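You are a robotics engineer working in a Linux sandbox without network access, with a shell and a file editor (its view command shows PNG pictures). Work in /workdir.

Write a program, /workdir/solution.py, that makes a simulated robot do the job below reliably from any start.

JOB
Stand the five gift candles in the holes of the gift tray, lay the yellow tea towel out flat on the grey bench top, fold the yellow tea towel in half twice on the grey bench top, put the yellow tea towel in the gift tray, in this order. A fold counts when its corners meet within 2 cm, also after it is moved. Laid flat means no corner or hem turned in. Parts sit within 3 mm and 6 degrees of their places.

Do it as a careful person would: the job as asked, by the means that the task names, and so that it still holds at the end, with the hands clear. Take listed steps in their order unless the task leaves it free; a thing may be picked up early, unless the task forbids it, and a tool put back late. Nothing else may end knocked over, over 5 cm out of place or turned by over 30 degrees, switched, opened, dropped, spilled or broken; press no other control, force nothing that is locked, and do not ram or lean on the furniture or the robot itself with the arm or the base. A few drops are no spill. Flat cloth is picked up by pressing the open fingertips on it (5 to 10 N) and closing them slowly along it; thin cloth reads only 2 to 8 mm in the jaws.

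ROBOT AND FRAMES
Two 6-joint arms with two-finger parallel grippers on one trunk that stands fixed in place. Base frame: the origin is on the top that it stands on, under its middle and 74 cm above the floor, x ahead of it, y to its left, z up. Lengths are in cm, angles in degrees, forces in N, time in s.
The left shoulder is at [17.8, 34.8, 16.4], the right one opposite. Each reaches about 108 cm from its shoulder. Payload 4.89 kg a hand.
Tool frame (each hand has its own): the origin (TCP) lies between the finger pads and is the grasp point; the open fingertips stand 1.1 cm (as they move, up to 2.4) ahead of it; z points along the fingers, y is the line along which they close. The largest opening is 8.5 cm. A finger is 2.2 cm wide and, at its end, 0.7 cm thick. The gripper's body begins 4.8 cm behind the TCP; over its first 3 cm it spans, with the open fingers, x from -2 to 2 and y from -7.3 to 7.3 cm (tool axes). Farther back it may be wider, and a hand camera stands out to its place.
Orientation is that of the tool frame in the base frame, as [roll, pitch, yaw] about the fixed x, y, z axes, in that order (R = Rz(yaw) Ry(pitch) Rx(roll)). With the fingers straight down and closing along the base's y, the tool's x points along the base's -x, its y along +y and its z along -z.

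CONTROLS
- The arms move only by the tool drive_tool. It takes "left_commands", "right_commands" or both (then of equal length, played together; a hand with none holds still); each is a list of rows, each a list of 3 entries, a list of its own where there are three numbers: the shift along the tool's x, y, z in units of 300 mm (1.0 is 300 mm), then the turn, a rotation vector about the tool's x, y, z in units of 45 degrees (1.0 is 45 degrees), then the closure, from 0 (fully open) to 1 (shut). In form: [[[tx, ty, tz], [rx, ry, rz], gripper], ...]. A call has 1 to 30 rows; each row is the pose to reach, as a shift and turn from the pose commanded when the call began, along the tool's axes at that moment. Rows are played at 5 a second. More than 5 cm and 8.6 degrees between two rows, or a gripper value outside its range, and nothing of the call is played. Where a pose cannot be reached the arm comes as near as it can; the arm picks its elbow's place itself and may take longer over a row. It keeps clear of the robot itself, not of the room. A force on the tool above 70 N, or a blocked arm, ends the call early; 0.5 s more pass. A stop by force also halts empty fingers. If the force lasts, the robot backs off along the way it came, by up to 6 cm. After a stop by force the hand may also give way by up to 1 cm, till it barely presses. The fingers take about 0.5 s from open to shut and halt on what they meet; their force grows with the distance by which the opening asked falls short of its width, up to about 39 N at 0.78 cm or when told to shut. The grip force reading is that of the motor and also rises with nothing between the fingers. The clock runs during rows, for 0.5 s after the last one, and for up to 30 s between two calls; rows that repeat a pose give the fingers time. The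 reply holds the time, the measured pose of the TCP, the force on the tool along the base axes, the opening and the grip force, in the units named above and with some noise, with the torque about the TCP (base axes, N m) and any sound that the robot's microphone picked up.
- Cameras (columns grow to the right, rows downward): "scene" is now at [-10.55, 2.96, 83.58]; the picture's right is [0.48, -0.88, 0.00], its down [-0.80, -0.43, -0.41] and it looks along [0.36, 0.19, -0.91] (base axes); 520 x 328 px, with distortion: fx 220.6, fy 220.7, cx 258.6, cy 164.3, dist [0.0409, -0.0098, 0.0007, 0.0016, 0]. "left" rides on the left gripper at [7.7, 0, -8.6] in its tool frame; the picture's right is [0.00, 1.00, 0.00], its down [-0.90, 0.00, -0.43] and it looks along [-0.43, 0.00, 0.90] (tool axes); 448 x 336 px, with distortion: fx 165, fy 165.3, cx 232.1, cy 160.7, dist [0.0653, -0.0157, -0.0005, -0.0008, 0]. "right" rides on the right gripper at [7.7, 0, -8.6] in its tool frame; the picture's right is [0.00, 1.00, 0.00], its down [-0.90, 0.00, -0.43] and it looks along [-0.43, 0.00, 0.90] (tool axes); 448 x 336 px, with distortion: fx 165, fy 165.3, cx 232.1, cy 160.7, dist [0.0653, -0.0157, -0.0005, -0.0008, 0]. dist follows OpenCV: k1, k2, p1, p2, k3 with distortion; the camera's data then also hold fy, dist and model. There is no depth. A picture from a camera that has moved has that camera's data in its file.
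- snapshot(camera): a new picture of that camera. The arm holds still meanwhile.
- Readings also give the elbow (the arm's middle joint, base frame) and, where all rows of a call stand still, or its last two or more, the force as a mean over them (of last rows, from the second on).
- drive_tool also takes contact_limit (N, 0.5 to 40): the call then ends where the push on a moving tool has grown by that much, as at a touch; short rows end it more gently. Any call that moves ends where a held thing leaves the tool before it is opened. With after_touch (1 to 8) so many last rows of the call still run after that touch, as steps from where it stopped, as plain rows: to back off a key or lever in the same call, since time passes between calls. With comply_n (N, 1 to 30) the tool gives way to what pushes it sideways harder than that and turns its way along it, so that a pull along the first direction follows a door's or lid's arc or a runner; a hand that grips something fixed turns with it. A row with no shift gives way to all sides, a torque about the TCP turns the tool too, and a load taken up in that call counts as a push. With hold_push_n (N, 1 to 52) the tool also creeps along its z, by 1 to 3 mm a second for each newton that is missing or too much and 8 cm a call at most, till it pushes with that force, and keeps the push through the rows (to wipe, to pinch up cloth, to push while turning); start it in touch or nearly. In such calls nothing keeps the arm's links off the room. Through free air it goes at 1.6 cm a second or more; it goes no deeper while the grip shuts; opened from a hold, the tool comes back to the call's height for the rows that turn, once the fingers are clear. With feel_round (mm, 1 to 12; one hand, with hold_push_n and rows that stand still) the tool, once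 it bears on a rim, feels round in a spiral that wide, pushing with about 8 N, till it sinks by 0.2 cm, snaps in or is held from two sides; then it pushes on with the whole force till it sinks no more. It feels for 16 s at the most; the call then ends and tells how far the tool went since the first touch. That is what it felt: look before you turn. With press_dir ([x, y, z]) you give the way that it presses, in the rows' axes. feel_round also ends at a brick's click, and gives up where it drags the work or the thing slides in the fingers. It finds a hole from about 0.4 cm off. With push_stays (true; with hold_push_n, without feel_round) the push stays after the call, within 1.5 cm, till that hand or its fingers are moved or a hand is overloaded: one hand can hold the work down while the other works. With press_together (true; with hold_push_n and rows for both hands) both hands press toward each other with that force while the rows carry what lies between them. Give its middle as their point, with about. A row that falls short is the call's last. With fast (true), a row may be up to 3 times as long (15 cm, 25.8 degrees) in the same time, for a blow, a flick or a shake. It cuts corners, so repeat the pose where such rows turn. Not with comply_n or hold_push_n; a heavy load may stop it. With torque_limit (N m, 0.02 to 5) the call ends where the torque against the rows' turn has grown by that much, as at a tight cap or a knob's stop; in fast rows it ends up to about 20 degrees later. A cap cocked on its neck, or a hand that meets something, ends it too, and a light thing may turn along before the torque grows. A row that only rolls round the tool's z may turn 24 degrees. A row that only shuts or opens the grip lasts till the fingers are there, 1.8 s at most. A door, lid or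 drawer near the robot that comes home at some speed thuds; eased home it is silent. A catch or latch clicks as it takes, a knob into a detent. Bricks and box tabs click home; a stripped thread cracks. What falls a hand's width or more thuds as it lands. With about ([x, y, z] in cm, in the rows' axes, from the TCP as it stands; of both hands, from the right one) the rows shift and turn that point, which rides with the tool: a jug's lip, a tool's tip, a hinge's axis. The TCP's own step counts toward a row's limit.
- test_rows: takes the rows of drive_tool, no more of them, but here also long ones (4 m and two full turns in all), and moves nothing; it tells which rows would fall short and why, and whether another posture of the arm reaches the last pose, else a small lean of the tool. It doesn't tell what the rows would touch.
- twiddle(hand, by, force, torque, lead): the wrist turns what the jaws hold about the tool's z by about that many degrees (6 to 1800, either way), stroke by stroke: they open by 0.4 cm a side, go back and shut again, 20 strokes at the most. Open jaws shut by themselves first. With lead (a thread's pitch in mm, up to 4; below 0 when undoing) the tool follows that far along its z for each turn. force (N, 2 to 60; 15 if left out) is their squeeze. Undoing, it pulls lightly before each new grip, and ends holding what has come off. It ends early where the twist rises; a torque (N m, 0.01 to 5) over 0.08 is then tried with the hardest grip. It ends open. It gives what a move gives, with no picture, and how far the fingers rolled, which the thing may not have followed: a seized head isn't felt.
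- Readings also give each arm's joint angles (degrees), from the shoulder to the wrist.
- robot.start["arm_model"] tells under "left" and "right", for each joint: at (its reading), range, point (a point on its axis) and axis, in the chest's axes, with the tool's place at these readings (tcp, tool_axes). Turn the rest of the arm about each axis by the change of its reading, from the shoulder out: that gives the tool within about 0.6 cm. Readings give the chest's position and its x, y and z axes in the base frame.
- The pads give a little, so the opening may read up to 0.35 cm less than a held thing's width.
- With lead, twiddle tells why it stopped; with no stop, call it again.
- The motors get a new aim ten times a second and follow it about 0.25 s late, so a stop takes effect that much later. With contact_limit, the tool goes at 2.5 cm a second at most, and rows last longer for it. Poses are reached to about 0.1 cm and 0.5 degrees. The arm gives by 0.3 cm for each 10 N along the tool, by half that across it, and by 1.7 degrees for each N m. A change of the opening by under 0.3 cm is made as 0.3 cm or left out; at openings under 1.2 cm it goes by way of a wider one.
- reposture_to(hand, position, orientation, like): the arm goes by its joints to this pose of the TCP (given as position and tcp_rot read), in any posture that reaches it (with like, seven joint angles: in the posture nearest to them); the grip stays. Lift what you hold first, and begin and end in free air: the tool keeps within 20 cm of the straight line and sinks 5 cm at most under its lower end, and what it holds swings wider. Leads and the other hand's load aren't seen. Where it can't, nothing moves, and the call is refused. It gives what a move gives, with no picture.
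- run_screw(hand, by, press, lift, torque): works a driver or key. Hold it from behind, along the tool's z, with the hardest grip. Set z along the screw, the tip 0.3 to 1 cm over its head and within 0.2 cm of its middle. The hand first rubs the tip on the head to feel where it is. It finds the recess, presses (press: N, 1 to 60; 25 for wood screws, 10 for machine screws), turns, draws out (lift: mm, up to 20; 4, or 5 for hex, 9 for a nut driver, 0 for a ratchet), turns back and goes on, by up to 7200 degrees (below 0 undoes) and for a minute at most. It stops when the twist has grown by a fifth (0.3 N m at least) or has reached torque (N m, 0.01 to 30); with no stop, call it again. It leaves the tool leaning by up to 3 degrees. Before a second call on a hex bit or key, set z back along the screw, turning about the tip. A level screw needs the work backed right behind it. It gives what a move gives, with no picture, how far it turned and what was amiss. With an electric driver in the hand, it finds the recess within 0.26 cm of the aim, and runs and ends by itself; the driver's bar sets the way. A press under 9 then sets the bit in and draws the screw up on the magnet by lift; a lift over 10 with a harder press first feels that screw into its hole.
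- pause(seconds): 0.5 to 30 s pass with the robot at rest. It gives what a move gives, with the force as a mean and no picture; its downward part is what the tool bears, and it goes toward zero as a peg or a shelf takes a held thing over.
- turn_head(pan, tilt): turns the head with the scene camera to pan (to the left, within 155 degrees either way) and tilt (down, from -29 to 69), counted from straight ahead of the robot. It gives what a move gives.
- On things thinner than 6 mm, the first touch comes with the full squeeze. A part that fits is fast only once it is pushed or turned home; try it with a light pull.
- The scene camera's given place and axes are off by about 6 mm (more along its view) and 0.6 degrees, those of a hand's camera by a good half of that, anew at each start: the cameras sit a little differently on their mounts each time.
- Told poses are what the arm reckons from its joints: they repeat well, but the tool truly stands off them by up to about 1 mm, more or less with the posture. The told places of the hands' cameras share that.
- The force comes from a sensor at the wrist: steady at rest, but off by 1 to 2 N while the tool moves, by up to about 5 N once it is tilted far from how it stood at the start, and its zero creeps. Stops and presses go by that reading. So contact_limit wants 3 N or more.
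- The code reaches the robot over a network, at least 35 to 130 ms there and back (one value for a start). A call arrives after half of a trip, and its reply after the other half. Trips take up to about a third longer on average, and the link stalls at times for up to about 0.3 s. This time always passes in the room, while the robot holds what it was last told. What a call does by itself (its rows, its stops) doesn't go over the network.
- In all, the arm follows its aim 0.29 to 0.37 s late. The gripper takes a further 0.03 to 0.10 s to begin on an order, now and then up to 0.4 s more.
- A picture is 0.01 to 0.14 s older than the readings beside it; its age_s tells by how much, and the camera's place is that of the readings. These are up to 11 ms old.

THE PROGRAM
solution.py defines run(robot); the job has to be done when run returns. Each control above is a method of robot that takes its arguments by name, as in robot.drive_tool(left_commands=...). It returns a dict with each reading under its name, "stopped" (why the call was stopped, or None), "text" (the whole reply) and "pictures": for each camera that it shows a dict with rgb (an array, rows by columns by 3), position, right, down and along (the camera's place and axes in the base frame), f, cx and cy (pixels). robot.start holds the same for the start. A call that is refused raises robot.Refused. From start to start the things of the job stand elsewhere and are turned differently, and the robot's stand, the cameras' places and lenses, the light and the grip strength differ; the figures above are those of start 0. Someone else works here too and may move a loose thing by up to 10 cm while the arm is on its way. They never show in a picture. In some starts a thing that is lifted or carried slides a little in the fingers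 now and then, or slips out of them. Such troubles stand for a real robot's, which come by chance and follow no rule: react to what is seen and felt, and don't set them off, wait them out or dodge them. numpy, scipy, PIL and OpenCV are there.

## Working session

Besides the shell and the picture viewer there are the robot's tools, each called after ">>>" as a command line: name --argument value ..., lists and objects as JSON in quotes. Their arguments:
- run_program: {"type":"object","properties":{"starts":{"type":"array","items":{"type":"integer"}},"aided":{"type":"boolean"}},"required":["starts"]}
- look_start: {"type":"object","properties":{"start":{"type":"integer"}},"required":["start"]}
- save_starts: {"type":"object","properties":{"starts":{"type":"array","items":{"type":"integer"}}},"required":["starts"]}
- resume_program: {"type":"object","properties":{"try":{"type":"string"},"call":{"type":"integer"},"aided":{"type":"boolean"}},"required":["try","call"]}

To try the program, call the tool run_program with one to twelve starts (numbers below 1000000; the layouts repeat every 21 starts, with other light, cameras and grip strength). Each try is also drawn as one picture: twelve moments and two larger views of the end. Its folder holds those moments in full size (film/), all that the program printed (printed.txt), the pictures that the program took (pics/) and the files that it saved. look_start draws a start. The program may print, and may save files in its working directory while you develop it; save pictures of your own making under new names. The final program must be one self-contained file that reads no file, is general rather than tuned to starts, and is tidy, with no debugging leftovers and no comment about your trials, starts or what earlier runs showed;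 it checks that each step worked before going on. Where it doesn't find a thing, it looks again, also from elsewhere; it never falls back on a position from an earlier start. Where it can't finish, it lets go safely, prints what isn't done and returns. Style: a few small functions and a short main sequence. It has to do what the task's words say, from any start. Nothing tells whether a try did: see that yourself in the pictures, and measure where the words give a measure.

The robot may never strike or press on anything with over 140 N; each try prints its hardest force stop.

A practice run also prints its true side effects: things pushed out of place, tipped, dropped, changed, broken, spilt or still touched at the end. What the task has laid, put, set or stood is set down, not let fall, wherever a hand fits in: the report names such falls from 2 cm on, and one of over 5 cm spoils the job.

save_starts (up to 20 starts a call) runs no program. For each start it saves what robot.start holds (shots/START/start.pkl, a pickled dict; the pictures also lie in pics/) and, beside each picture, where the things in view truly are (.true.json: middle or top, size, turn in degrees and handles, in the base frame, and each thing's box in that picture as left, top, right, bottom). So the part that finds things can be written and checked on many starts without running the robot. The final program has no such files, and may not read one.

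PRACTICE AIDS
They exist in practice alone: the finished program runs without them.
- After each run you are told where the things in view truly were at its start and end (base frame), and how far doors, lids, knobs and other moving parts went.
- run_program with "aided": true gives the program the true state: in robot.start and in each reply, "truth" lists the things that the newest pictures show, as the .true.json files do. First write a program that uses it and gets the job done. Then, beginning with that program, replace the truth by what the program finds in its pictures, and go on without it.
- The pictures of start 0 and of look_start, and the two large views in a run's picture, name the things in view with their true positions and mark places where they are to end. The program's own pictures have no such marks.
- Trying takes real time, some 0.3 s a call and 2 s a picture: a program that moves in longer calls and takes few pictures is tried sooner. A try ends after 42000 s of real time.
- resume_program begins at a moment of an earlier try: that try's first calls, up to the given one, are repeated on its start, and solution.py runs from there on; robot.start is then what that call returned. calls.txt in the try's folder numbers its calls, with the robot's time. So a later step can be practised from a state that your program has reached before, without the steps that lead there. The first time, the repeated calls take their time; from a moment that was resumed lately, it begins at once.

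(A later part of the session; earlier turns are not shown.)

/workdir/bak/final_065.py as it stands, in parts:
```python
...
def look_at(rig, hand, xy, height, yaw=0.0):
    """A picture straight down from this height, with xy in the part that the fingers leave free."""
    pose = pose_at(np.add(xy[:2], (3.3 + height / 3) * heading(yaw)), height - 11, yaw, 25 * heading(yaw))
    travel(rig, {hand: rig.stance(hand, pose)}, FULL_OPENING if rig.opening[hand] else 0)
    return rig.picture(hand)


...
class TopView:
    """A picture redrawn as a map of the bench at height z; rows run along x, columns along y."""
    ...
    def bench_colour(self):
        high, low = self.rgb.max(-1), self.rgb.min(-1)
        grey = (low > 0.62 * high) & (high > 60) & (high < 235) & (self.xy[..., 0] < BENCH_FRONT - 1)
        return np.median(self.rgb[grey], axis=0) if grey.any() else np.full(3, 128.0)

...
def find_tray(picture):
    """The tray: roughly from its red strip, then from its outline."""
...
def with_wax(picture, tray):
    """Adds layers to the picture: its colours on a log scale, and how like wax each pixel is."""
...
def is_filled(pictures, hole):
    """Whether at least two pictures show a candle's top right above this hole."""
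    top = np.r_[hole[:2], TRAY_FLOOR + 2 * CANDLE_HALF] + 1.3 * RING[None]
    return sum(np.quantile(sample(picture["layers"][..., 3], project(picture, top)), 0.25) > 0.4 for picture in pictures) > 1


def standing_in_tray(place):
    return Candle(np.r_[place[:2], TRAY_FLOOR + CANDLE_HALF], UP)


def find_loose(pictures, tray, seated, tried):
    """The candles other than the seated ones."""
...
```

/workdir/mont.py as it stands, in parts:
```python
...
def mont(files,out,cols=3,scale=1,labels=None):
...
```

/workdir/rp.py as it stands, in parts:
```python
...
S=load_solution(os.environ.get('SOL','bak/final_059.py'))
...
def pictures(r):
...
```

```bash
cd /workdir; cat src/a_core.py src/b_vision.py src/c_tray.py
```

```text
"""Stands five candles in the gift tray, then spreads and folds the tea towel and lays it in the tray.

Lengths are in cm, angles in degrees. A hand's pose is [x, y, z, lean_x, lean_y, yaw]: the fingers
point down and are turned by yaw, then the wrist is tipped toward (lean_x, lean_y).
"""
import contextlib
import itertools

import cv2
import numpy as np
from numpy.linalg import norm
from scipy import ndimage, optimize
from scipy.spatial.transform import Rotation

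HANDS = ("left", "right")
SIDE = {"left": 1, "right": -1}
UP = np.array([0.0, 0.0, 1.0])
BENCH_FRONT, BACK_WALL, LEFT_WALL = 55.0, -23.6, 83.0
FULL_OPENING = 8.5


class Failed(Exception):
    """A step did not work."""


# ---------------------------------------------------------------- geometry

def heading(angle):
    return np.array([np.cos(np.radians(angle)), np.sin(np.radians(angle))])


def bearing(vector):
    return np.degrees(np.arctan2(vector[1], vector[0]))


def wrap(angle, period=360.0):
    return (angle + period / 2) % period - period / 2


def unit(vector):
    return vector / np.maximum(norm(vector, axis=-1, keepdims=True), 1e-9)


def pose_at(xy, z, yaw=0.0, lean=(0.0, 0.0)):
    return np.array([xy[0], xy[1], z, lean[0], lean[1], yaw], float)


def shifted(pose, shift):
    return pose + np.r_[shift, np.zeros(6 - len(shift))]


def at_height(pose, z):
    return shifted(pose, UP * (z - pose[2]))


def tool_axes(pose):
    lean = Rotation.from_rotvec([-pose[4], pose[3], 0], degrees=True)
    return (lean * Rotation.from_euler("z", pose[5], degrees=True)).as_matrix() * [-1, 1, -1]


def pose_from(position, axes, near_yaw=0.0):
    back = -axes[:, 2]
    pose = pose_at(position, position[2], 0, unit(back[:2]) * bearing([back[2], norm(back[:2])]))
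    turned = tool_axes(pose).T @ axes[:, 0]
    pose[5] = near_yaw + wrap(-bearing(turned) - near_yaw)
    return pose


def segment_distance(points, a, b):
    along = np.clip((points - a) @ (b - a) / ((b - a) @ (b - a)), 0, 1)
    return norm(points - a - along[..., None] * (b - a), axis=-1)


# ---------------------------------------------------------------- the robot

def rows_from(start, poses, openings):
    axes = tool_axes(start)
    return [[(axes.T @ (pose - start)[:3] / 30).tolist(),
             (Rotation.from_matrix(axes.T @ tool_axes(pose)).as_rotvec(degrees=True) / 45).tolist(),
             float(np.clip(1 - opening / FULL_OPENING, 0, 1))] for pose, opening in zip(poses, openings)]


class Rig:
    """The robot, driven by poses in the base frame."""

    def __init__(self, robot):
        self.robot, self.state = robot, robot.start
        self.yaw = dict.fromkeys(HANDS, 0.0)
        self.opening = {hand: min(self.width(hand), FULL_OPENING) for hand in HANDS}
        self.mount = {camera: np.zeros(6) for camera in HANDS}
        self.base = {hand: np.add(robot.start["arm_model"][hand]["point"][0], robot.start["chest position"])
                     for hand in HANDS}

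    def pose(self, hand):
        axes = Rotation.from_euler("xyz", self.state[hand + "_tcp_rot"], degrees=True).as_matrix()
        return pose_from(self.state[hand + "_position"], axes, self.yaw[hand])

    def width(self, hand):
        return self.state[hand + "_width"]

    def holds(self, hand):
        return self.opening[hand] == 0 and self.width(hand) > 0.08

    def picture(self, hand):
        reply = self.robot.snapshot(camera=hand)
        self.truth = reply.get("truth")  # dbg
        return remounted(dict(reply["pictures"][hand], hand=hand), self.mount[hand])

    def margin(self, hand, pose):
        """How far the arm is from its limits, from itself, the head's post and the walls."""
        mirror = np.array([1, -1 if hand == "left" else 1, 1])
        base, tcp = self.base[hand] * mirror, pose[:3] * mirror
        x, y, z = tool_axes(pose).T * mirror
        wrist = tcp - 24.2 * z
        radius = norm((wrist - base)[:2])
        if radius < 15:
            return radius - 35
        out = np.r_[heading(bearing(wrist - base) - np.degrees(np.arcsin(13.4 / radius))), 0]
        side = np.array([-out[1], out[0], 0])
        link = unit(np.cross(z, side))
        forearm_end = wrist - 10 * link - 12.7 * side
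        ahead, above = (forearm_end - base) @ out, (forearm_end - base)[2]
        reach = np.hypot(ahead, above)
        if not 13 < reach < 80:
            return min(reach - 13, 80 - reach) - 1
        shoulder = np.arctan2(ahead, above) - np.arccos((42.5 ** 2 + reach ** 2 - 39.2 ** 2) / (85 * reach))
        elbow = base + 42.5 * (np.sin(shoulder) * out + np.cos(shoulder) * UP)
        turned = bearing(out) - mirror[1] * pose[5]
        roll = turned + wrap(bearing([-link @ x, np.cross(-link, x) @ z]) - turned)
        spread = np.outer((-1, 1), y) * (self.opening[hand] or self.width(hand)) / 2
        parts = np.array([forearm_end, wrist - 10 * link, wrist, tcp - 12 * z, tcp - 6 * z + 4 * y, tcp - 6 * z - 4 * y,
                          *(tcp + spread), tcp + z, tcp + 7.7 * x - 9.6 * z])
        radii = np.array([7.5, 6.8, 5.5, 5, 5.3, 5.3, 3.6, 3.6, 3 if self.opening[hand] else 3 + self.width(hand), 3.7])
        bodies = [(base * [1, 1, 0], base, 7.3), (base, base + 14 * side, 7.1),
                  (base + 13.8 * side, elbow + 13.8 * side, 7.2), (0 * UP, 2 * UP, 5.2), (0 * UP, 85 * UP, 3.5)]
        gaps = [np.min(segment_distance(parts, a, b) - radii) - size for a, b, size in bodies]
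        walls = [min(elbow[0], (elbow + 19.5 * side)[0]) - 7.5 - BACK_WALL,
                 LEFT_WALL - 7 - max((np.array([forearm_end, wrist, parts[-1]]) * mirror)[:, 1])]
        limits = [80 - reach, reach - 13, radius - 19.8, (170 - abs(roll)) / 5, (0.96 - abs(z @ side)) * 50]
        return min(gaps + walls + limits)

    def apart(self, left, right):
        """The least distance between the arms at these poses, as seen from above."""
        lines = []
        for hand, pose in zip(HANDS, (left, right)):
            joints = [pose[:2], pose[:2] - 24.2 * tool_axes(pose)[:2, 2], self.base[hand][:2] - (0, 12 * SIDE[hand])]
            lines.append(np.linspace(joints[:2], joints[1:], 20).reshape(-1, 2))
        return norm(lines[0][:, None] - lines[1], axis=-1).min()

    def stance(self, hand, pose, ways=range(0, 360, 20)):
        """The pose, tipped as little as gives the arm room, toward one of the bearings in `ways`."""
        for lean in (0, 10, 20, 30, 40, 50):
            options = [shifted(pose, np.r_[0, 0, 0, lean * heading(way)]) for way in (ways if lean else [0])]
            best = max(options, key=lambda option: self.margin(hand, option))
            if self.margin(hand, best) > 0.5:
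                return best
        raise Failed(f"the {hand} hand can't reach {pose[:3].round()}")

    def route(self, hands, a, b, depth=3):
        """Poses of the hands that lead from a to b, by a detour where an arm would lack room."""
        between = np.linspace(a, b, 17)
        room = np.array([[self.margin(hand, pose) for hand, pose in zip(hands, poses)] for poses in between])
        lack = (np.minimum(room[[0, -1]].min(0) - 0.5, 0) - room).max(1)
        if depth == 0 or lack.max() <= 0:
            return [b]
        away = 8 * (len(hands) == 1 and min(a[0, 2], b[0, 2]) > 12)
        via = np.array([self.stance(hand, shifted(pose, away * unit((pose[:3] - self.base[hand])[:2])))
                        for hand, pose in zip(hands, between[lack.argmax()])])
        return self.route(hands, a, via, depth - 1) + self.route(hands, via, b, depth - 1)

    def move(self, paths, opening=None, step=4.0, least=1, settle=0, **options):
        """Drives hands through their poses together, `step` cm a row. True if a move that feels its way was stopped."""
        hands = list(paths)
        points = [np.array([self.pose(hand) for hand in hands])]
        opened_by = 0
        for goal in np.stack([np.atleast_2d(path) for path in paths.values()], 1):
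            for corner in self.route(hands, points[-1], goal):
                way = corner - points[-1]
                turn = norm(way[:, 3:5], axis=1) + abs(way[:, 5])
                count = max(least, norm(way[:, :3], axis=1).max() / step, turn.max() / 8)
                points.extend(np.linspace(points[-1], corner, int(np.ceil(count)) + 1)[1:])
            opened_by = opened_by or len(points) - 1
        points = np.array(points + points[-1:] * settle)
        check_path(self, paths, points)  # dbg
        openings = [np.interp(range(len(points)), [0, opened_by], [now, now if opening is None else opening])
                    for now in map(self.opening.get, hands)]
        for first in range(1, len(points), 30):
            commands, part = {}, slice(first, first + 30)
            for k, hand in enumerate(hands):
                commands[hand + "_commands"] = rows_from(points[first - 1, k], points[part, k], openings[k][part])
                self.yaw[hand], self.opening[hand] = points[part, k, 5].mean(), openings[k][part][-1]
            try:
                self.state = self.robot.drive_tool(**commands, **options)
            except self.robot.Refused as refusal:
                raise Failed(str(refusal)) from refusal
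            log_move(self, paths)  # dbg
            short = max(norm((self.pose(hand) - goal)[:3]) for hand, goal in zip(hands, points[part][-1]))
            if "left the tool" in self.state["text"] and all(map(self.opening.get, hands)):
                ends = dict(zip(hands, points[-1]))     # open fingers have only brushed something
                return self.move(ends, opening, step, 1, settle, **options)
            if self.state["stopped"] and options:
                return True
            if self.state["stopped"] or "out of reach" in self.state["text"] and short > 1:
                raise Failed(self.state["stopped"] or "a pose is out of reach")
        return False

    def grip(self, hands, opening):
        self.move({hand: self.pose(hand) for hand in hands}, opening)


def finger_reach(opening):
    """How far the fingertips stand ahead of the TCP."""
    return 2.4 - 1.3 * (opening / FULL_OPENING) ** 2.6


def travel(rig, goals, opening=None):
    """Takes hands to their goals by a way that is clear of the things on the bench."""
    rig.move({hand: [rig.stance(hand, at_height(pose, max(pose[2], 13))) for pose in (rig.pose(hand), goal)] + [goal]
              for hand, goal in goals.items()}, opening, settle=1)


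def park(rig, *hands):
    travel(rig, {hand: pose_at((46, 26 if hand == "left" else -52), 22) for hand in hands})


def let_go(rig, *hands):
    """Lowers what the hands hold until it bears, opens them and draws them back."""
    for hand in hands:
        with contextlib.suppress(Failed):
            rig.move({hand: rig.pose(hand)}, settle=3)
            if rig.holds(hand):
                rig.move({hand: at_height(rig.pose(hand), 2)}, step=0.5, contact_limit=5)
        with contextlib.suppress(Failed):
            rig.grip([hand], rig.opening[hand] or min(rig.width(hand) + 2.4, FULL_OPENING))
            rig.move({hand: backed_off(rig.pose(hand))}, step=1.5)


def look_at(rig, hand, xy, height, yaw=0.0):
    """A picture straight down from this height, with xy in the part that the fingers leave free."""
    pose = pose_at(np.add(xy[:2], (3.3 + height / 3) * heading(yaw)), height - 11, yaw, 25 * heading(yaw))
    travel(rig, {hand: rig.stance(hand, pose)}, FULL_OPENING if rig.opening[hand] else 0)
    return rig.picture(hand)


# ---------------------------------------------------------------- cameras

def remounted(picture, mount):
    """The picture with its camera shifted and turned by `mount`, in the camera's own axes."""
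    axes = np.array([picture["right"], picture["down"], picture["along"]]).T
    right, down, along = (axes @ Rotation.from_rotvec(mount[3:], degrees=True).as_matrix()).T
    return dict(picture, position=picture["position"] + axes @ mount[:3], right=right, down=down, along=along)


def project(picture, points):
    """Pixels (column, row) of points in the base frame."""
    offset = points - picture["position"]
    depth = np.maximum(offset @ picture["along"], 1e-3)
    x, y = offset @ picture["right"] / depth, offset @ picture["down"] / depth
    k1, k2, p1, p2 = picture["dist"][:4]
    r2 = np.minimum(x * x + y * y, 4)
    gain = 1 + k1 * r2 + k2 * r2 * r2 + 2 * (p1 * y.clip(-2, 2) + p2 * x.clip(-2, 2))
    return np.stack([picture["f"] * (x * gain + p2 * r2) + picture["cx"],
                     picture["fy"] * (y * gain + p1 * r2) + picture["cy"]], -1)


def on_level(picture, points, z):
    """Where the camera's lines of sight through the points meet the height z."""
    rays = points - picture["position"]
    return picture["position"] + rays * ((z - picture["position"][2]) / rays[..., 2:])


def sample(image, pixels):
    pixels = pixels.astype(np.float32)
    return cv2.remap(np.asarray(image, np.float32), pixels[..., 0], pixels[..., 1], cv2.INTER_LINEAR)


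def filled_hull(shape, pixels):
    return cv2.fillConvexPoly(np.zeros(shape, np.uint8), cv2.convexHull(pixels.round().astype(np.int32)), 1) > 0


def disc(radius):
    return cv2.getStructuringElement(cv2.MORPH_ELLIPSE, (2 * int(radius) + 1,) * 2)


class TopView:
    """A picture redrawn as a map of the bench at height z; rows run along x, columns along y."""
    ORIGIN, SIZE, SCALE = np.array([-10.0, -70.0]), (80, 150), 5

    def __init__(self, picture, z=0.0):
        self.picture, self.z = picture, z
        self.xy = np.moveaxis(np.indices(np.multiply(self.SIZE, self.SCALE)), 0, -1) / self.SCALE + self.ORIGIN
        self.pixels = project(picture, np.insert(self.xy, 2, z, axis=-1))
        self.rgb = sample(picture["rgb"], self.pixels)

    def cells(self, xy):
        return ((xy[..., :2] - self.ORIGIN) * self.SCALE)[..., ::-1]

    def covered_by(self, points):
        """The part of the map that a convex body with these corners hides."""
        return filled_hull(self.rgb.shape[:2], self.cells(on_level(self.picture, points, self.z)))

    def bench_colour(self):
        high, low = self.rgb.max(-1), self.rgb.min(-1)
        grey = (low > 0.62 * high) & (high > 60) & (high < 235) & (self.xy[..., 0] < BENCH_FRONT - 1)
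        return np.median(self.rgb[grey], axis=0) if grey.any() else np.full(3, 128.0)

    def balanced(self):
        """Colours scaled so that the bench is a neutral grey of about 1."""
        return (cv2.GaussianBlur(self.rgb, (0, 0), 0.8) + 1) / self.bench_colour()


# ---------------------------------------------------------------- seeing the tray

TRAY_HALF, TRAY_HEIGHT, TRAY_FLOOR = np.array([15.0, 16.0]), 3.0, 0.5
FLOOR_MIDDLE, FLOOR_HALF = np.array([-2.9, 0.0]), np.array([11.5, 15.4])
HOLE_RADIUS = 2.05
HOLES = np.array([[11.5, 6.2 * k, 2.0] for k in range(-2, 3)])    # rims, in the tray's own frame
RING = np.insert(heading(np.arange(0, 360, 10)).T, 2, 0, axis=1)


class Tray:
    def __init__(self, middle, yaw):
        self.middle, self.yaw = np.array(middle[:2], float), yaw
        self.axes = Rotation.from_euler("z", yaw, degrees=True).as_matrix()
        self.holes = self.points(HOLES)

    def points(self, local):
        return np.asarray(local, float) @ self.axes.T + np.r_[self.middle, 0]

    def local(self, points):
        return (points[..., :2] - self.middle) @ self.axes[:2, :2]

    def box(self, middle=0.0, half=TRAY_HALF):
        """Points on the tray's bottom and top, or on a part of them."""
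        return self.points(list(itertools.product(*np.linspace(middle - half, middle + half, 9).T, (0, TRAY_HEIGHT))))

    def is_at(self, other, within=2.0):
        return norm(self.box() - other.box(), axis=1).max() < within

    def distance(self, points):
        """How far points are beside the tray."""
        return norm(np.maximum(abs(self.local(points)) - TRAY_HALF, 0), axis=-1)

    def clearance(self, points):
        """How far points are from the tray's floor, strip and walls."""
        local = self.local(points)
        to_strip = np.maximum(FLOOR_MIDDLE[0] + FLOOR_HALF[0] - local[..., 0], points[..., 2] - HOLES[0, 2])
        to_walls = np.maximum((TRAY_HALF - 0.6 - abs(local)).min(-1), points[..., 2] - TRAY_HEIGHT)
        return np.maximum(np.minimum.reduce([points[..., 2] - TRAY_FLOOR, to_strip, to_walls]), self.distance(points))


def find_hole(picture, guess):
    """The middle of a hole's rim near the guess, and whether it is plain to see."""
    for step in (0.3, 0.08, 0.02):
        places = guess + step * np.array(list(itertools.product(range(-4, 5), range(-4, 5), [0])))
        inside, outside = (sample(picture["rgb"], project(picture, places[:, None] + (HOLE_RADIUS + more) * RING)) + 1
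                           for more in (-0.2, 0.2))
        red = np.median(outside, axis=1, keepdims=True)
        unlike = np.minimum(norm(np.array([inside, outside]) - red, axis=-1) / norm(red, axis=-1), 0.4).mean(-1)
        best = np.argmax(unlike[0] - unlike[1])
        guess = places[best]
    return guess, unlike[0, best] - unlike[1, best] > 0.05 and redness(red[best, 0]) > 0.25


def redness(rgb):
    return np.log(rgb + 6) @ [1, -2, 1]


def outline_contrast(picture, tray, band):
    """How much more like wood the picture is just inside the tray's outline than just outside it."""
    normals = np.repeat([[1, 0], [-1, 0], [0, 1], [0, -1]], 25, axis=0)
    edge = TRAY_HALF * (normals + normals[:, ::-1] * np.tile(np.linspace(-0.96, 0.96, 25), 4)[:, None])
    eye = tray.local(picture["position"])
    heights = TRAY_HEIGHT * (np.sum((eye - edge) * normals, 1) < 0)
    points = tray.points([np.c_[edge + more * normals, heights] for more in (-band, band)])
    inside, outside = np.log(sample(picture["rgb"], project(picture, points)) + 6) @ [2, 0, -1]
    return np.tanh(inside - outside).mean()


def find_tray(picture):
    """The tray: roughly from its red strip, then from its outline."""
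    view = TopView(picture, HOLES[0, 2])
    red = (redness(view.rgb) > 0.4) & (view.rgb[..., 0] > 1.5 * view.rgb[..., 1]) & (abs(view.xy[..., 1] - 20) < 50)
    labels, count = ndimage.label(cv2.dilate(red.astype(np.uint8), disc(3 * view.SCALE)))
    if not count:
        raise Failed("the tray is not in view")
    middle, size, angle = cv2.minAreaRect(view.xy[red & (labels == np.bincount(labels[red]).argmax())].astype(np.float32))
    yaws = angle + (90 if size[0] > size[1] else 0) + np.array([0, 180])
    trays = [Tray(middle - HOLES[0, 0] * heading(yaw), wrap(yaw)) for yaw in yaws]
    picture = dict(picture, rgb=picture["rgb"].astype(np.float32))
    for step in (1, 0.3, 0.1, 0.03):
        trays = [max((Tray(tray.middle + step * np.array(change[:2]), tray.yaw + 2 * step * change[2]) for tray in trays
                      for change in itertools.product(range(-3, 4), repeat=3)),
                     key=lambda tray: outline_contrast(picture, tray, max(step, 0.45)))]
    log("  contrast", round(outline_contrast(picture, trays[0], 1), 2))  # dbg
    if outline_contrast(picture, trays[0], 1) < 0.25:
        raise Failed("the tray is not in view")
    return trays[0]


def fit_holes(tray, pictures, free, mounts=0):
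    """The tray, and the errors of so many hand cameras' mounts, that agree best with the free holes seen."""
    seen = [(picture, k, project(picture, place)) for picture in pictures for k in free
            for place, plain in [find_hole(picture, tray.holes[k])] if plain]

    def unpack(change):
        return Tray(tray.middle + change[:2], tray.yaw + change[2]), dict(zip(HANDS, change[3:].reshape(-1, 6)))

    def misses(change):
        moved, mount = unpack(change)
        pixels = [project(remounted(picture, mount.get(picture["hand"], np.zeros(6))), moved.holes[k]) - pixel
                  for picture, k, pixel in seen]
        return np.concatenate([change[:3], change[3:] / 0.3, np.ravel(pixels) / 0.3])

    return unpack(optimize.least_squares(misses, np.zeros(3 + 6 * mounts), loss="cauchy", f_scale=2).x)


def locate_tray(rig):
    """The tray and the picture that shows it; looks from several places if need be."""
    for xy, height in (((31, 20), 44), ((38, 10), 55), ((26, 28), 55)):
        picture = look_at(rig, "left", xy, height)
        with contextlib.suppress(Failed):
            return find_tray(picture), picture
    raise Failed("the tray can't be found")


def calibrate(rig):
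    """Finds how the hand cameras sit on their mounts, from views of the holes; gives the tray."""
    park(rig, "right")
    tray, overview = locate_tray(rig)
    pictures = [overview] + [look_at(rig, "left", tray.holes[2], 30, yaw) for yaw in (0, -70, 60)]
    travel(rig, {"left": pose_at((45, 58), 25)})
    pictures += [look_at(rig, "right", tray.holes[2], height, yaw) for height, yaw in ((32, -80), (32, -10))]
    pictures.append(look_at(rig, "right", (32, 0), 54))
    tray, rig.mount = fit_holes(tray, pictures, range(len(HOLES)), mounts=2)
    return tray
```

```bash
cd /workdir; cat src/d_room.py src/f_main.py; cat mont.py pn.py; ls runs | tail -20; ls runs/065_start212 runs/065_start212/pics | head -40; cat runs/065_start212/printed.txt
```

```text
# ---------------------------------------------------------------- making room for the towel

def wall_grips(rig, hand, tray, goal):
    """The grips on the tray's free walls that a hand can keep on the way to the goal, each as its first and last pose."""
    spots = [(-14.7, y, 90) for y in (-11, 0, 11)] + [(x, y, 0) for x in (-10, 2) for y in (-15.7, 15.7)]
    for x, y, across in spots:
        yaws = wrap(tray.yaw + across, 180) + np.array([0, wrap(goal.yaw - tray.yaw)])
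        for lean in (0, 20, -20):
            way = [pose_at(place.points([x, y, 0]), 4.1, yaw, lean * heading(yaw)) for place, yaw in zip((tray, goal), yaws)]
            if min(rig.margin(hand, at_height(pose, z)) for pose in way for z in (4, 10)) > 0.5:
                yield way
                break


def push_tray(rig, tray, goal):
    """Takes the tray by two walls and slides it."""
    pairs = list(itertools.product(*(wall_grips(rig, hand, tray, goal) for hand in HANDS)))
    if not pairs:
        raise Failed("the tray's walls are out of reach")
    ways = max(pairs, key=lambda ways: min(map(rig.apart, *ways)) + RANDOM.uniform(0, 4))
    starts, ends = (dict(zip(HANDS, poses)) for poses in zip(*ways))
    travel(rig, {hand: at_height(pose, 7) for hand, pose in starts.items()}, 2.6)
    if not rig.move(starts, step=0.5, contact_limit=6):
        rig.move(starts, 0, least=3)
        rig.move(ends, step=0.5, contact_limit=20)
        rig.grip(HANDS, 2.6)
    rig.move({hand: at_height(rig.pose(hand), 9) for hand in HANDS})


def slide_tray(rig, goal):
    """Brings the tray to the goal; gives where it then stands."""
    for within in (1, 1.5, 2, 3):
        try:
            park(rig, "right")
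            tray = locate_tray(rig)[0]
            log("tray", rig.robot.n, tray.middle, round(tray.yaw, 1), [(t["centre"], t["yaw"]) for t in truth(rig, "gift tray")])  # dbg
            if tray.is_at(goal, within):
                return tray
            push_tray(rig, tray, goal)
        except Failed as trouble:
            print("Taking the tray anew:", trouble)
            log("TROUBLE", trouble)  # dbg
            let_go(rig, *HANDS)
    raise Failed("the tray does not slide to its place")


def out_of_lane(tray):
    """The nearest place where the tray stands square and leaves room for the spread towel."""
    yaw = round(tray.yaw / 90) * 90
    return Tray((np.clip(tray.middle[0] + 3, 34, 37), 20 if yaw % 180 else 21), yaw)


# ---------------------------------------------------------------- the job

def run(robot):
    rig = Rig(robot)
    rig = make_rig(robot)  # dbg
    to_do = ["stand the candles in the tray", "spread and fold the towel and lay it in the tray"]
    try:
        clear_tray(rig, calibrate(rig))
        log("mount", {h: m.round(3).tolist() for h, m in rig.mount.items()})  # dbg
        home = stand_candles(rig)
        to_do = [to_do[1], "put the tray back"]
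        log("STAGE candles", rig.robot.n)  # dbg
        try:
            pack_towel(rig, slide_tray(rig, out_of_lane(home)))
            to_do.pop(0)
        finally:
            slide_tray(rig, home)
            to_do.pop()
        if not survey_holes(rig)[1].all():
            print("Not done: a candle seems no longer to stand in its hole.")
    except (Failed, robot.Refused) as trouble:
        let_go(rig, *HANDS)
        print(f"Not done: {'; '.join(to_do) or 'the last check'}. Reason: {trouble}")
        log("FAILED", trouble)  # dbg
import sys,cv2,numpy as np
def mont(files,out,cols=3,scale=1,labels=None):
    ims=[cv2.imread(f) if isinstance(f,str) else f for f in files]
    h=max(i.shape[0] for i in ims);w=max(i.shape[1] for i in ims)
    rows=(len(ims)+cols-1)//cols
    M=np.zeros((rows*h,cols*w,3),np.uint8)
    for k,i in enumerate(ims):
        i=i.copy()
        if labels: cv2.putText(i,str(labels[k]),(3,14),0,0.5,(255,255,0),1)
        M[k//cols*h:k//cols*h+i.shape[0],k%cols*w:k%cols*w+i.shape[1]]=i
    if scale!=1: M=cv2.resize(M,None,fx=scale,fy=scale,interpolation=cv2.INTER_CUBIC if scale>1 else cv2.INTER_AREA)
    cv2.imwrite(out,M)
if __name__=='__main__':
    f=sys.argv[4:]
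    mont(f,sys.argv[1],int(sys.argv[2]),float(sys.argv[3]),['/'.join(x.split('/')[-3::2]) for x in f])
"""pn.py cols scale run:call run:call ...  -> v/a.png, the program's pictures by call number."""
import sys,glob
from mont import mont
fs=[];ls=[]
for a in sys.argv[3:]:
    r,ns=a.split(':'); r=glob.glob('runs/'+r)[0]
    F=dict(zip([int(l.split()[0]) for l in open(r+'/calls.txt') if 'snapshot' in l][::-1],sorted((f for f in glob.glob(r+'/pics/*.png') if '/000_' not in f),key=lambda f:int(f.split('/')[-1].split('_')[0]))[::-1]))
    for n in ns.split(','):
        if int(n) in F: fs.append(F[int(n)]); ls.append(r.split('start')[1]+':'+n)
        else: print('no',n)
mont(fs,'v/a.png',int(sys.argv[1]),float(sys.argv[2]),ls)
059_start209
059_start210
059_start211
060_start211
061_start211
062_start211
063_start211
064_start201
065_start212
065_start213
065_start214
065_start215
065_start216
065_start217
065_start218
065_start219
065_start220
065_start221
065_start227
065_start232
runs/065_start212:
calls.txt
film
film.png
pics
printed.txt
solution.py

runs/065_start212/pics:
000_left.json
000_left.png
000_right.json
000_right.png
000_scene.json
000_scene.png
004_left.json
004_left.png
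006_left.json
006_left.png
009_left.json
009_left.png
012_left.json
012_left.png
016_right.json
016_right.png
018_right.json
018_right.png
021_right.json
021_right.png
025_right.json
025_right.png
037_right.json
037_right.png
049_right.json
049_right.png
053_left.json
053_left.png
055_left.json
055_left.png
058_left.json
Looking at the candles anew: the candle is not where it seemed to be
Looking at the candles anew: the candle is not where it seemed to be
Looking at the candles anew: the candle is not where it seemed to be
Looking at the candles anew: the candle is not where it seemed to be
Looking at the candles anew: the candle is not where it seemed to be
Looking at the candles anew: the candle is not where it seemed to be
Looking at the candles anew: the candle is not where it seemed to be
Looking at the candles anew: the candle is not where it seemed to be
Looking at the candles anew: the candle is not where it seemed to be
Looking at the candles anew: the candle is not where it seemed to be
Looking at the candles anew: the candle is not where it seemed to be
Looking at the candles anew: the candle is not where it seemed to be
Not done: stand the candles in the tray; spread and fold the towel and lay it in the tray. Reason: not all candles stand in their holes
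```

View /workdir/runs/065_start212/film.png

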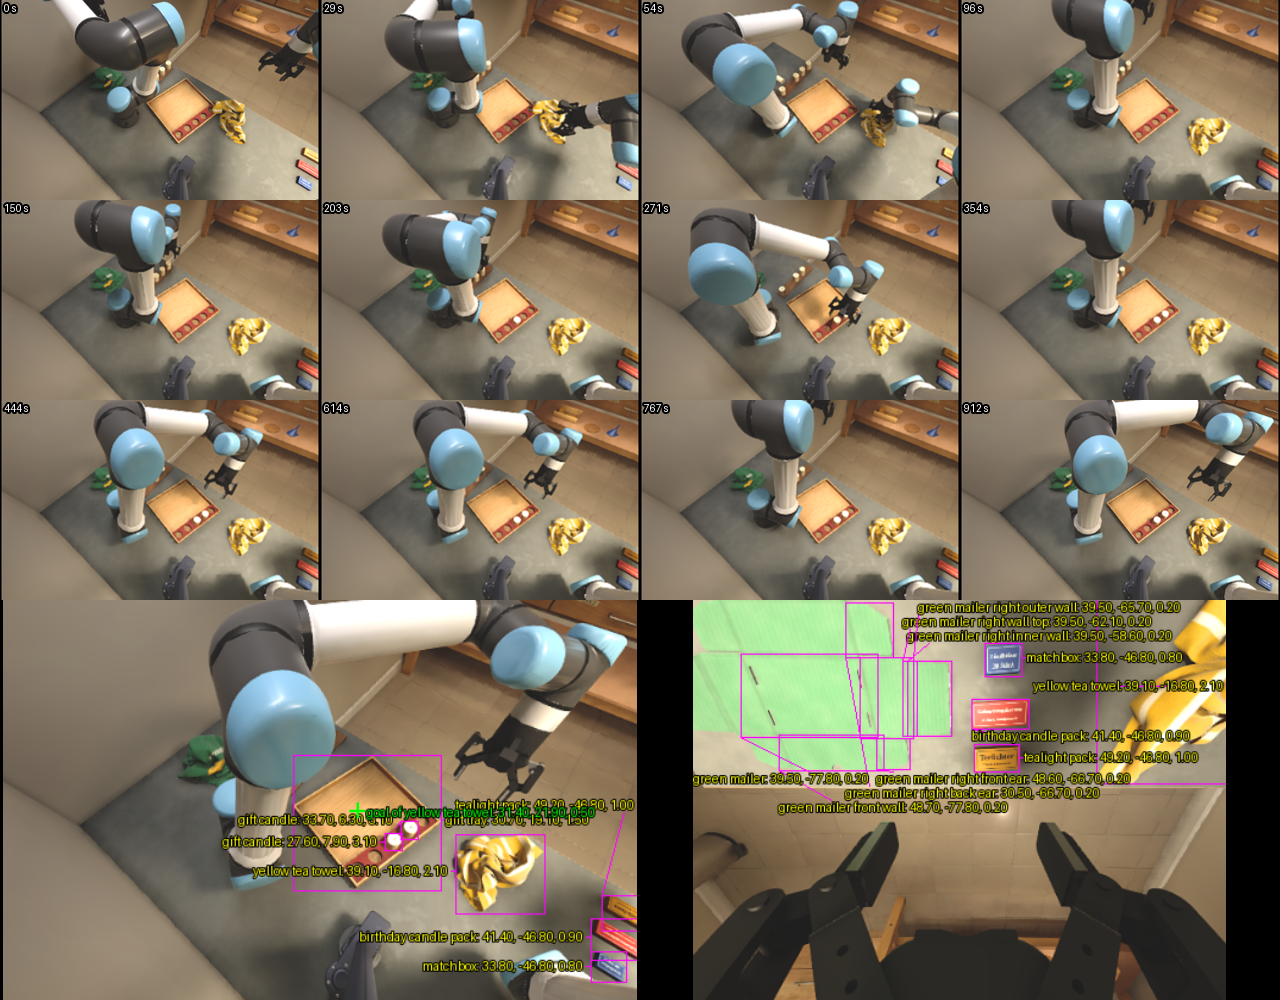

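```bash
cd /workdir; for s in 212 217 220; do echo == $s; awk '{print $1,$3}' runs/065_start$s/calls.txt | grep snapshot | awk '{printf "%s ",$1}'; echo; done; cat runs/065_start217/printed.txt; cat runs/065_start220/printed.txt; head -5 runs/065_start212/calls.txt; ls runs/065_start212/film
```

```text
== 212

== 217

== 220

Looking at the candles anew: stopped in row 5 (left hand): the held thing left the tool; the commanded pose is now the measured one
Looking at the candles anew: stopped in row 5 (left hand): the held thing left the tool; the commanded pose is now the measured one
Looking at the candles anew: the left hand can't reach [17. 38.  9.]
Looking at the candles anew: the left hand can't reach [17. 38.  9.]
Looking at the candles anew: the left hand can't reach [17. 38.  9.]
Looking at the candles anew: the left hand can't reach [17. 38.  9.]
Looking at the candles anew: the left hand can't reach [17. 38.  9.]
Looking at the candles anew: the left hand can't reach [17. 38.  9.]
Looking at the candles anew: the candle is not where it seemed to be
Looking at the candles anew: the candle is not where it seemed to be
Looking at the candles anew: the candle is not where it seemed to be
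Looking at the candles anew: the candle is not where it seemed to be
Looking at the candles anew: the left hand can't reach [17. 38.  9.]
Looking at the candles anew: the candle is not where it seemed to be
Looking at the candles anew: the candle is not where it seemed to be
Looking at the candles anew: the left hand can't reach [17. 38.  9.]
Looking at the candles anew: the candle is not where it seemed to be
Looking at the candles anew: the candle is not where it seemed to be
Looking at the candles anew: the candle is not where it seemed to be
Not done: stand the candles in the tray; spread and fold the towel and lay it in the tray. Reason: not all candles stand in their holes
Looking at the candles anew: the candle is not where it seemed to be
Looking at the candles anew: the candle is not where it seemed to be
Looking at the candles anew: the candle is not where it seemed to be
Looking at the candles anew: the candle is not where it seemed to be
Looking at the candles anew: the candle is not in the fingers
Looking at the candles anew: the candle is not where it seemed to be
Looking at the candles anew: the candle is not where it seemed to be
Looking at the candles anew: the candle is not where it seemed to be
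Looking at the candles anew: the candle is not where it seemed to be
Looking at the candles anew: the candle is not where it seemed to be
Looking at the candles anew: the candle is not where it seemed to be
Looking at the candles anew: the candle is not where it seemed to be
Looking at the candles anew: the candle is not where it seemed to be
Looking at the candles anew: the candle is not where it seemed to be
Looking at the candles anew: the candle is not where it seemed to be
Looking at the candles anew: the candle is not where it seemed to be
Looking at the candles anew: the candle is not where it seemed to be
Not done: stand the candles in the tray; spread and fold the towel and lay it in the tray. Reason: not all candles stand in their holes
1 3.7 s drive_tool
2 8.1 s drive_tool
3 8.1 s snapshot
4 11.0 s drive_tool
5 11.1 s snapshot
00_0s.png
01_29s.png
02_54s.png
03_96s.png
04_150s.png
05_203s.png
06_271s.png
07_354s.png
08_444s.png
09_614s.png
10_767s.png
11_912s.png
```

```bash
cd /workdir; cat > cr.py <<'E'
"""cr.py run: splits the candle stage of an unaided run into rounds (survey + inspect pictures)."""
import sys,glob,pickle,os,numpy as np,cv2
from rp import S,pictures
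from mont import mont
def near(p,xy,h):  # a picture taken by look_at(xy,h)
    return p['hand']=='left' and abs(p['position'][2]-h)<2.5
def rounds(r):
    ps=pictures(r); out=[]; i=7
    while i<len(ps)-2:
        a,b,c=ps[i:i+3]
        if all(p['hand']=='left' for p in (a,b,c)) and a['position'][2]>40 and b['position'][2]>40 and c['position'][2]>40 and abs(b['position'][1]-46)<12 and abs(a['position'][1]-20)<4 and abs(c['position'][1]-44)<4:
            j=i+3; rest=[]
            while j<len(ps) and ps[j]['position'][2]<40 and ps[j]['hand']=='left': rest.append(ps[j]); j+=1
            out.append(([a,b,c],rest)); i=j
        else: i+=1
    return out
if __name__=='__main__':
    r=glob.glob('runs/'+sys.argv[1])[0]; tried=[]
    for k,(sv,rest) in enumerate(rounds(r)[:int(sys.argv[2]) if len(sys.argv)>2 else 99]):
        tray=S.find_tray(sv[0]); ws=[S.with_wax(p,tray) for p in sv]
        filled=np.array([S.is_filled(ws,h) for h in tray.holes])
        loose=S.find_loose(ws,tray,[S.standing_in_tray(h) for h in tray.holes[filled]],[]) if not filled.all() else []
        print(k,[p['call'] for p in sv+rest],filled*1,[(c.middle.round(1).tolist(),round(c.tilt),round(c.score,2)) for c in loose])
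        if len(rest)>=4:
            ins=[S.with_wax(p,tray) for p in rest[1:4]]
            guess=np.r_[np.mean([p['position'][:2] for p in ins],0),0]
            print('    inspected near',guess.round(1))
E
export SOL=bak/final_065.py; time python3 cr.py 065_start212 8; python3 cr.py 065_start220 10
```

```text
real	0m1.744s
user	0m1.651s
sys	0m0.122s
```

```bash
cd /workdir; export SOL=bak/final_065.py; python3 -c "
from rp import *
for p in pictures('runs/065_start212')[:40]: print(p['call'],p['hand'],p['position'].round(1))
"
```

```text
3 left [45.3 20.1 44.1]
5 left [37.8  7.6 30.1]
7 left [31.5 -1.7 30. ]
9 left [32.6 15.9 30. ]
12 right [29.9 -3.2 31.5]
14 right [38.7  5.7 31.6]
16 right [48.9 -1.1 53.1]
19 right [ 50.2 -15.6  53.7]
28 right [ 50.4 -15.6  53.6]
37 right [ 50.1 -15.4  53.6]
40 left [45.4 20.2 44.1]
42 left [28.5 31.3 44.2]
44 left [49.3 44.2 47.1]
46 left [37.6  8.2 30.1]
48 left [45.4 20.2 44.1]
50 left [28.3 31.2 44.2]
52 left [49.5 44.1 47. ]
54 left [37.6  8.3 30.2]
56 left [54.1 37.4 26. ]
58 left [54.2 53.2 26.2]
60 left [65.2 45.2 26. ]
62 left [43.5 41.9 21.4]
72 left [45.5 20.2 43.9]
74 left [28.3 31.1 44.2]
76 left [49.3 44.3 47. ]
78 left [37.6  8.1 30.1]
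80 left [33.3 45.7 26. ]
82 left [33.4 61.7 26.1]
84 left [44.4 53.7 26. ]
86 left [29.8 56.6 21.3]
97 left [45.3 20.2 44.1]
99 left [28.4 31.1 44.2]
101 left [49.3 44.2 47.1]
103 left [35.5  8.8 30. ]
105 left [20.4  7.1 26. ]
107 left [20.3 23.1 26.2]
109 left [31.4 15.1 26.1]
114 left [45.3 20.2 44.1]
116 left [28.4 31.2 44.2]
118 left [49.5 44.  47.1]
```

```bash
cd /workdir; export SOL=bak/final_065.py; sed -i "s/abs(b\['position'\]\[1\]-46)<12/abs(b['position'][1]-31)<3/" cr.py; time python3 cr.py 065_start212 8; python3 cr.py 065_start220 10
```

```text
0 [40, 42, 44, 46] [0 0 0 0 0] []
1 [48, 50, 52, 54, 56, 58, 60, 62] [0 0 0 0 0] [([30.1, 53.4, 2.1], 90, np.float32(0.88)), ([50.9, 45.1, 4.1], 0, np.float32(0.82)), ([16.1, 7.1, 4.8], 90, np.float32(0.4))]
    inspected near [57.9 45.3  0. ]
2 [72, 74, 76, 78, 80, 82, 84, 86] [0 0 1 0 0] [([30.1, 53.3, 2.1], 90, np.float32(0.89)), ([16.7, 5.4, 2.2], 90, np.float32(0.38))]
    inspected near [37.  53.7  0. ]
3 [97, 99, 101, 103, 105, 107, 109] [0 0 1 1 0] []
    inspected near [24.1 15.1  0. ]
4 [114, 116, 118, 120] [0 0 1 1 0] [([16.7, 5.3, 2.1], 90, np.float32(0.37)), ([10.3, 12.3, 2.3], 90, np.float32(0.37))]
5 [122, 124, 126, 128, 130, 132, 134] [0 0 1 1 0] [([15.2, 6.3, 3.2], 90, np.float32(0.39))]
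    inspected near [24.1  6.3  0. ]
6 [139, 141, 143, 145] [0 0 1 1 0] [([14.5, 6.2, 2.9], 90, np.float32(0.38))]
7 [147, 149, 151, 153, 155, 157, 159] [0 0 1 1 0] []
    inspected near [24.   7.8  0. ]
0 [31, 33, 35, 37, 39, 41, 43, 45] [0 0 0 0 0] [([41.9, 52.4, 2.1], 90, np.float32(0.89)), ([17.2, 56.3, 2.3], 90, np.float32(0.82)), ([37.1, 37.8, 3.1], 54, np.float32(0.74)), ([12.1, 1.1, 2.7], 90, np.float32(0.49)), ([15.0, 2.2, 5.9], 90, np.float32(0.42))]
    inspected near [44.7 37.9  0. ]
1 [55, 57, 59, 61, 63, 65, 67, 69] [0 0 1 0 0] [([41.9, 52.3, 2.1], 90, np.float32(0.9)), ([17.1, 56.5, 2.0], 90, np.float32(0.84)), ([12.7, 0.3, 2.5], 90, np.float32(0.45))]
    inspected near [56.1 44.   0. ]
2 [81, 83, 85, 87, 89, 91, 93, 95] [0 0 1 1 0] [([17.2, 56.4, 2.0], 90, np.float32(0.87)), ([12.0, 0.3, 3.2], 90, np.float32(0.38))]
    inspected near [24.7 56.   0. ]
3 [106, 108, 110, 112, 114, 116, 118, 120] [0 0 1 1 0] [([41.9, 52.3, 2.0], 90, np.float32(0.9)), ([12.2, 2.1, 2.1], 90, np.float32(0.47)), ([15.2, 0.5, 5.3], 135, np.float32(0.38))]
    inspected near [49.3 52.4  0. ]
4 [132, 134, 136, 138, 140, 142, 144, 146] [0 1 1 1 0] [([21.4, 11.2, 3.7], 34, np.float32(0.71)), ([12.8, 2.6, 2.9], 90, np.float32(0.51))]
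    inspected near [28.9 11.3  0. ]
5 [157, 159, 161, 163, 165, 167, 169] [1 1 1 1 0] [([13.4, 3.3, 3.9], 77, np.float32(0.39))]
    inspected near [24.5  3.5  0. ]
6 [174, 176, 178, 180, 182, 184, 186] [1 1 1 1 0] [([12.3, 4.8, 2.7], 90, np.float32(0.42))]
    inspected near [24.5 -0.8  0. ]
7 [191, 193, 195, 197, 199, 201, 203] [1 1 1 1 0] [([12.3, 1.1, 2.0], 90, np.float32(0.45))]
    inspected near [24.5  0.7  0. ]
8 [208, 210, 212, 214, 216, 218, 220] [1 1 1 1 0] [([12.6, -0.1, 2.4], 90, np.float32(0.41))]
    inspected near [24.5  1.3  0. ]
9 [225, 227, 229, 231, 233, 235, 237, 239] [1 1 1 1 0] [([12.7, 4.3, 2.9], 90, np.float32(0.45))]
    inspected near [24.5  1.7  0. ]
real	0m52.191s
user	0m52.141s
sys	0m0.217s
```

```bash
cd /workdir; export SOL=bak/final_065.py; cat > cw.py <<'E'
"""cw.py scale run:call,call ... -> pictures above their wax layer"""
import sys,glob,numpy as np,cv2
from rp import S,pictures
from mont import mont
top=[];bot=[];ls=[]
for a in sys.argv[2:]:
    r,ns=a.split(':'); r=glob.glob('runs/'+r)[0]; ps=pictures(r); tray=S.find_tray(ps[0])
    for p in ps:
        if str(p['call']) in ns.split(','):
            w=S.with_wax(p,tray); top.append(p['rgb'][:,:,::-1]); bot.append(cv2.cvtColor((w['layers'][...,3]*255).astype(np.uint8),cv2.COLOR_GRAY2BGR)); ls.append(r[-3:]+':'+str(p['call']))
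            print(ls[-1],S.TopView(p).bench_colour())
mont([np.ascontiguousarray(i[:260]) for i in top+bot],'v/a.png',len(top),float(sys.argv[1]),ls*2)
E
python3 cw.py 1.2 065_start212:40,42,44; cp v/a.png v/b.png;  python3 cw.py 1.2 065_start220:157,159,161
```

```text
212:40 [143.15625 139.52148 127.09375]
212:42 [127.27734 125.87744 117.21387]
212:44 [132.96875 131.53125 120.21875]
220:157 [108.4375   101.979004  90.475586]
220:159 [95.734375 90.27344  80.5     ]
220:161 [106.225586 100.94531   89.90625 ]
```

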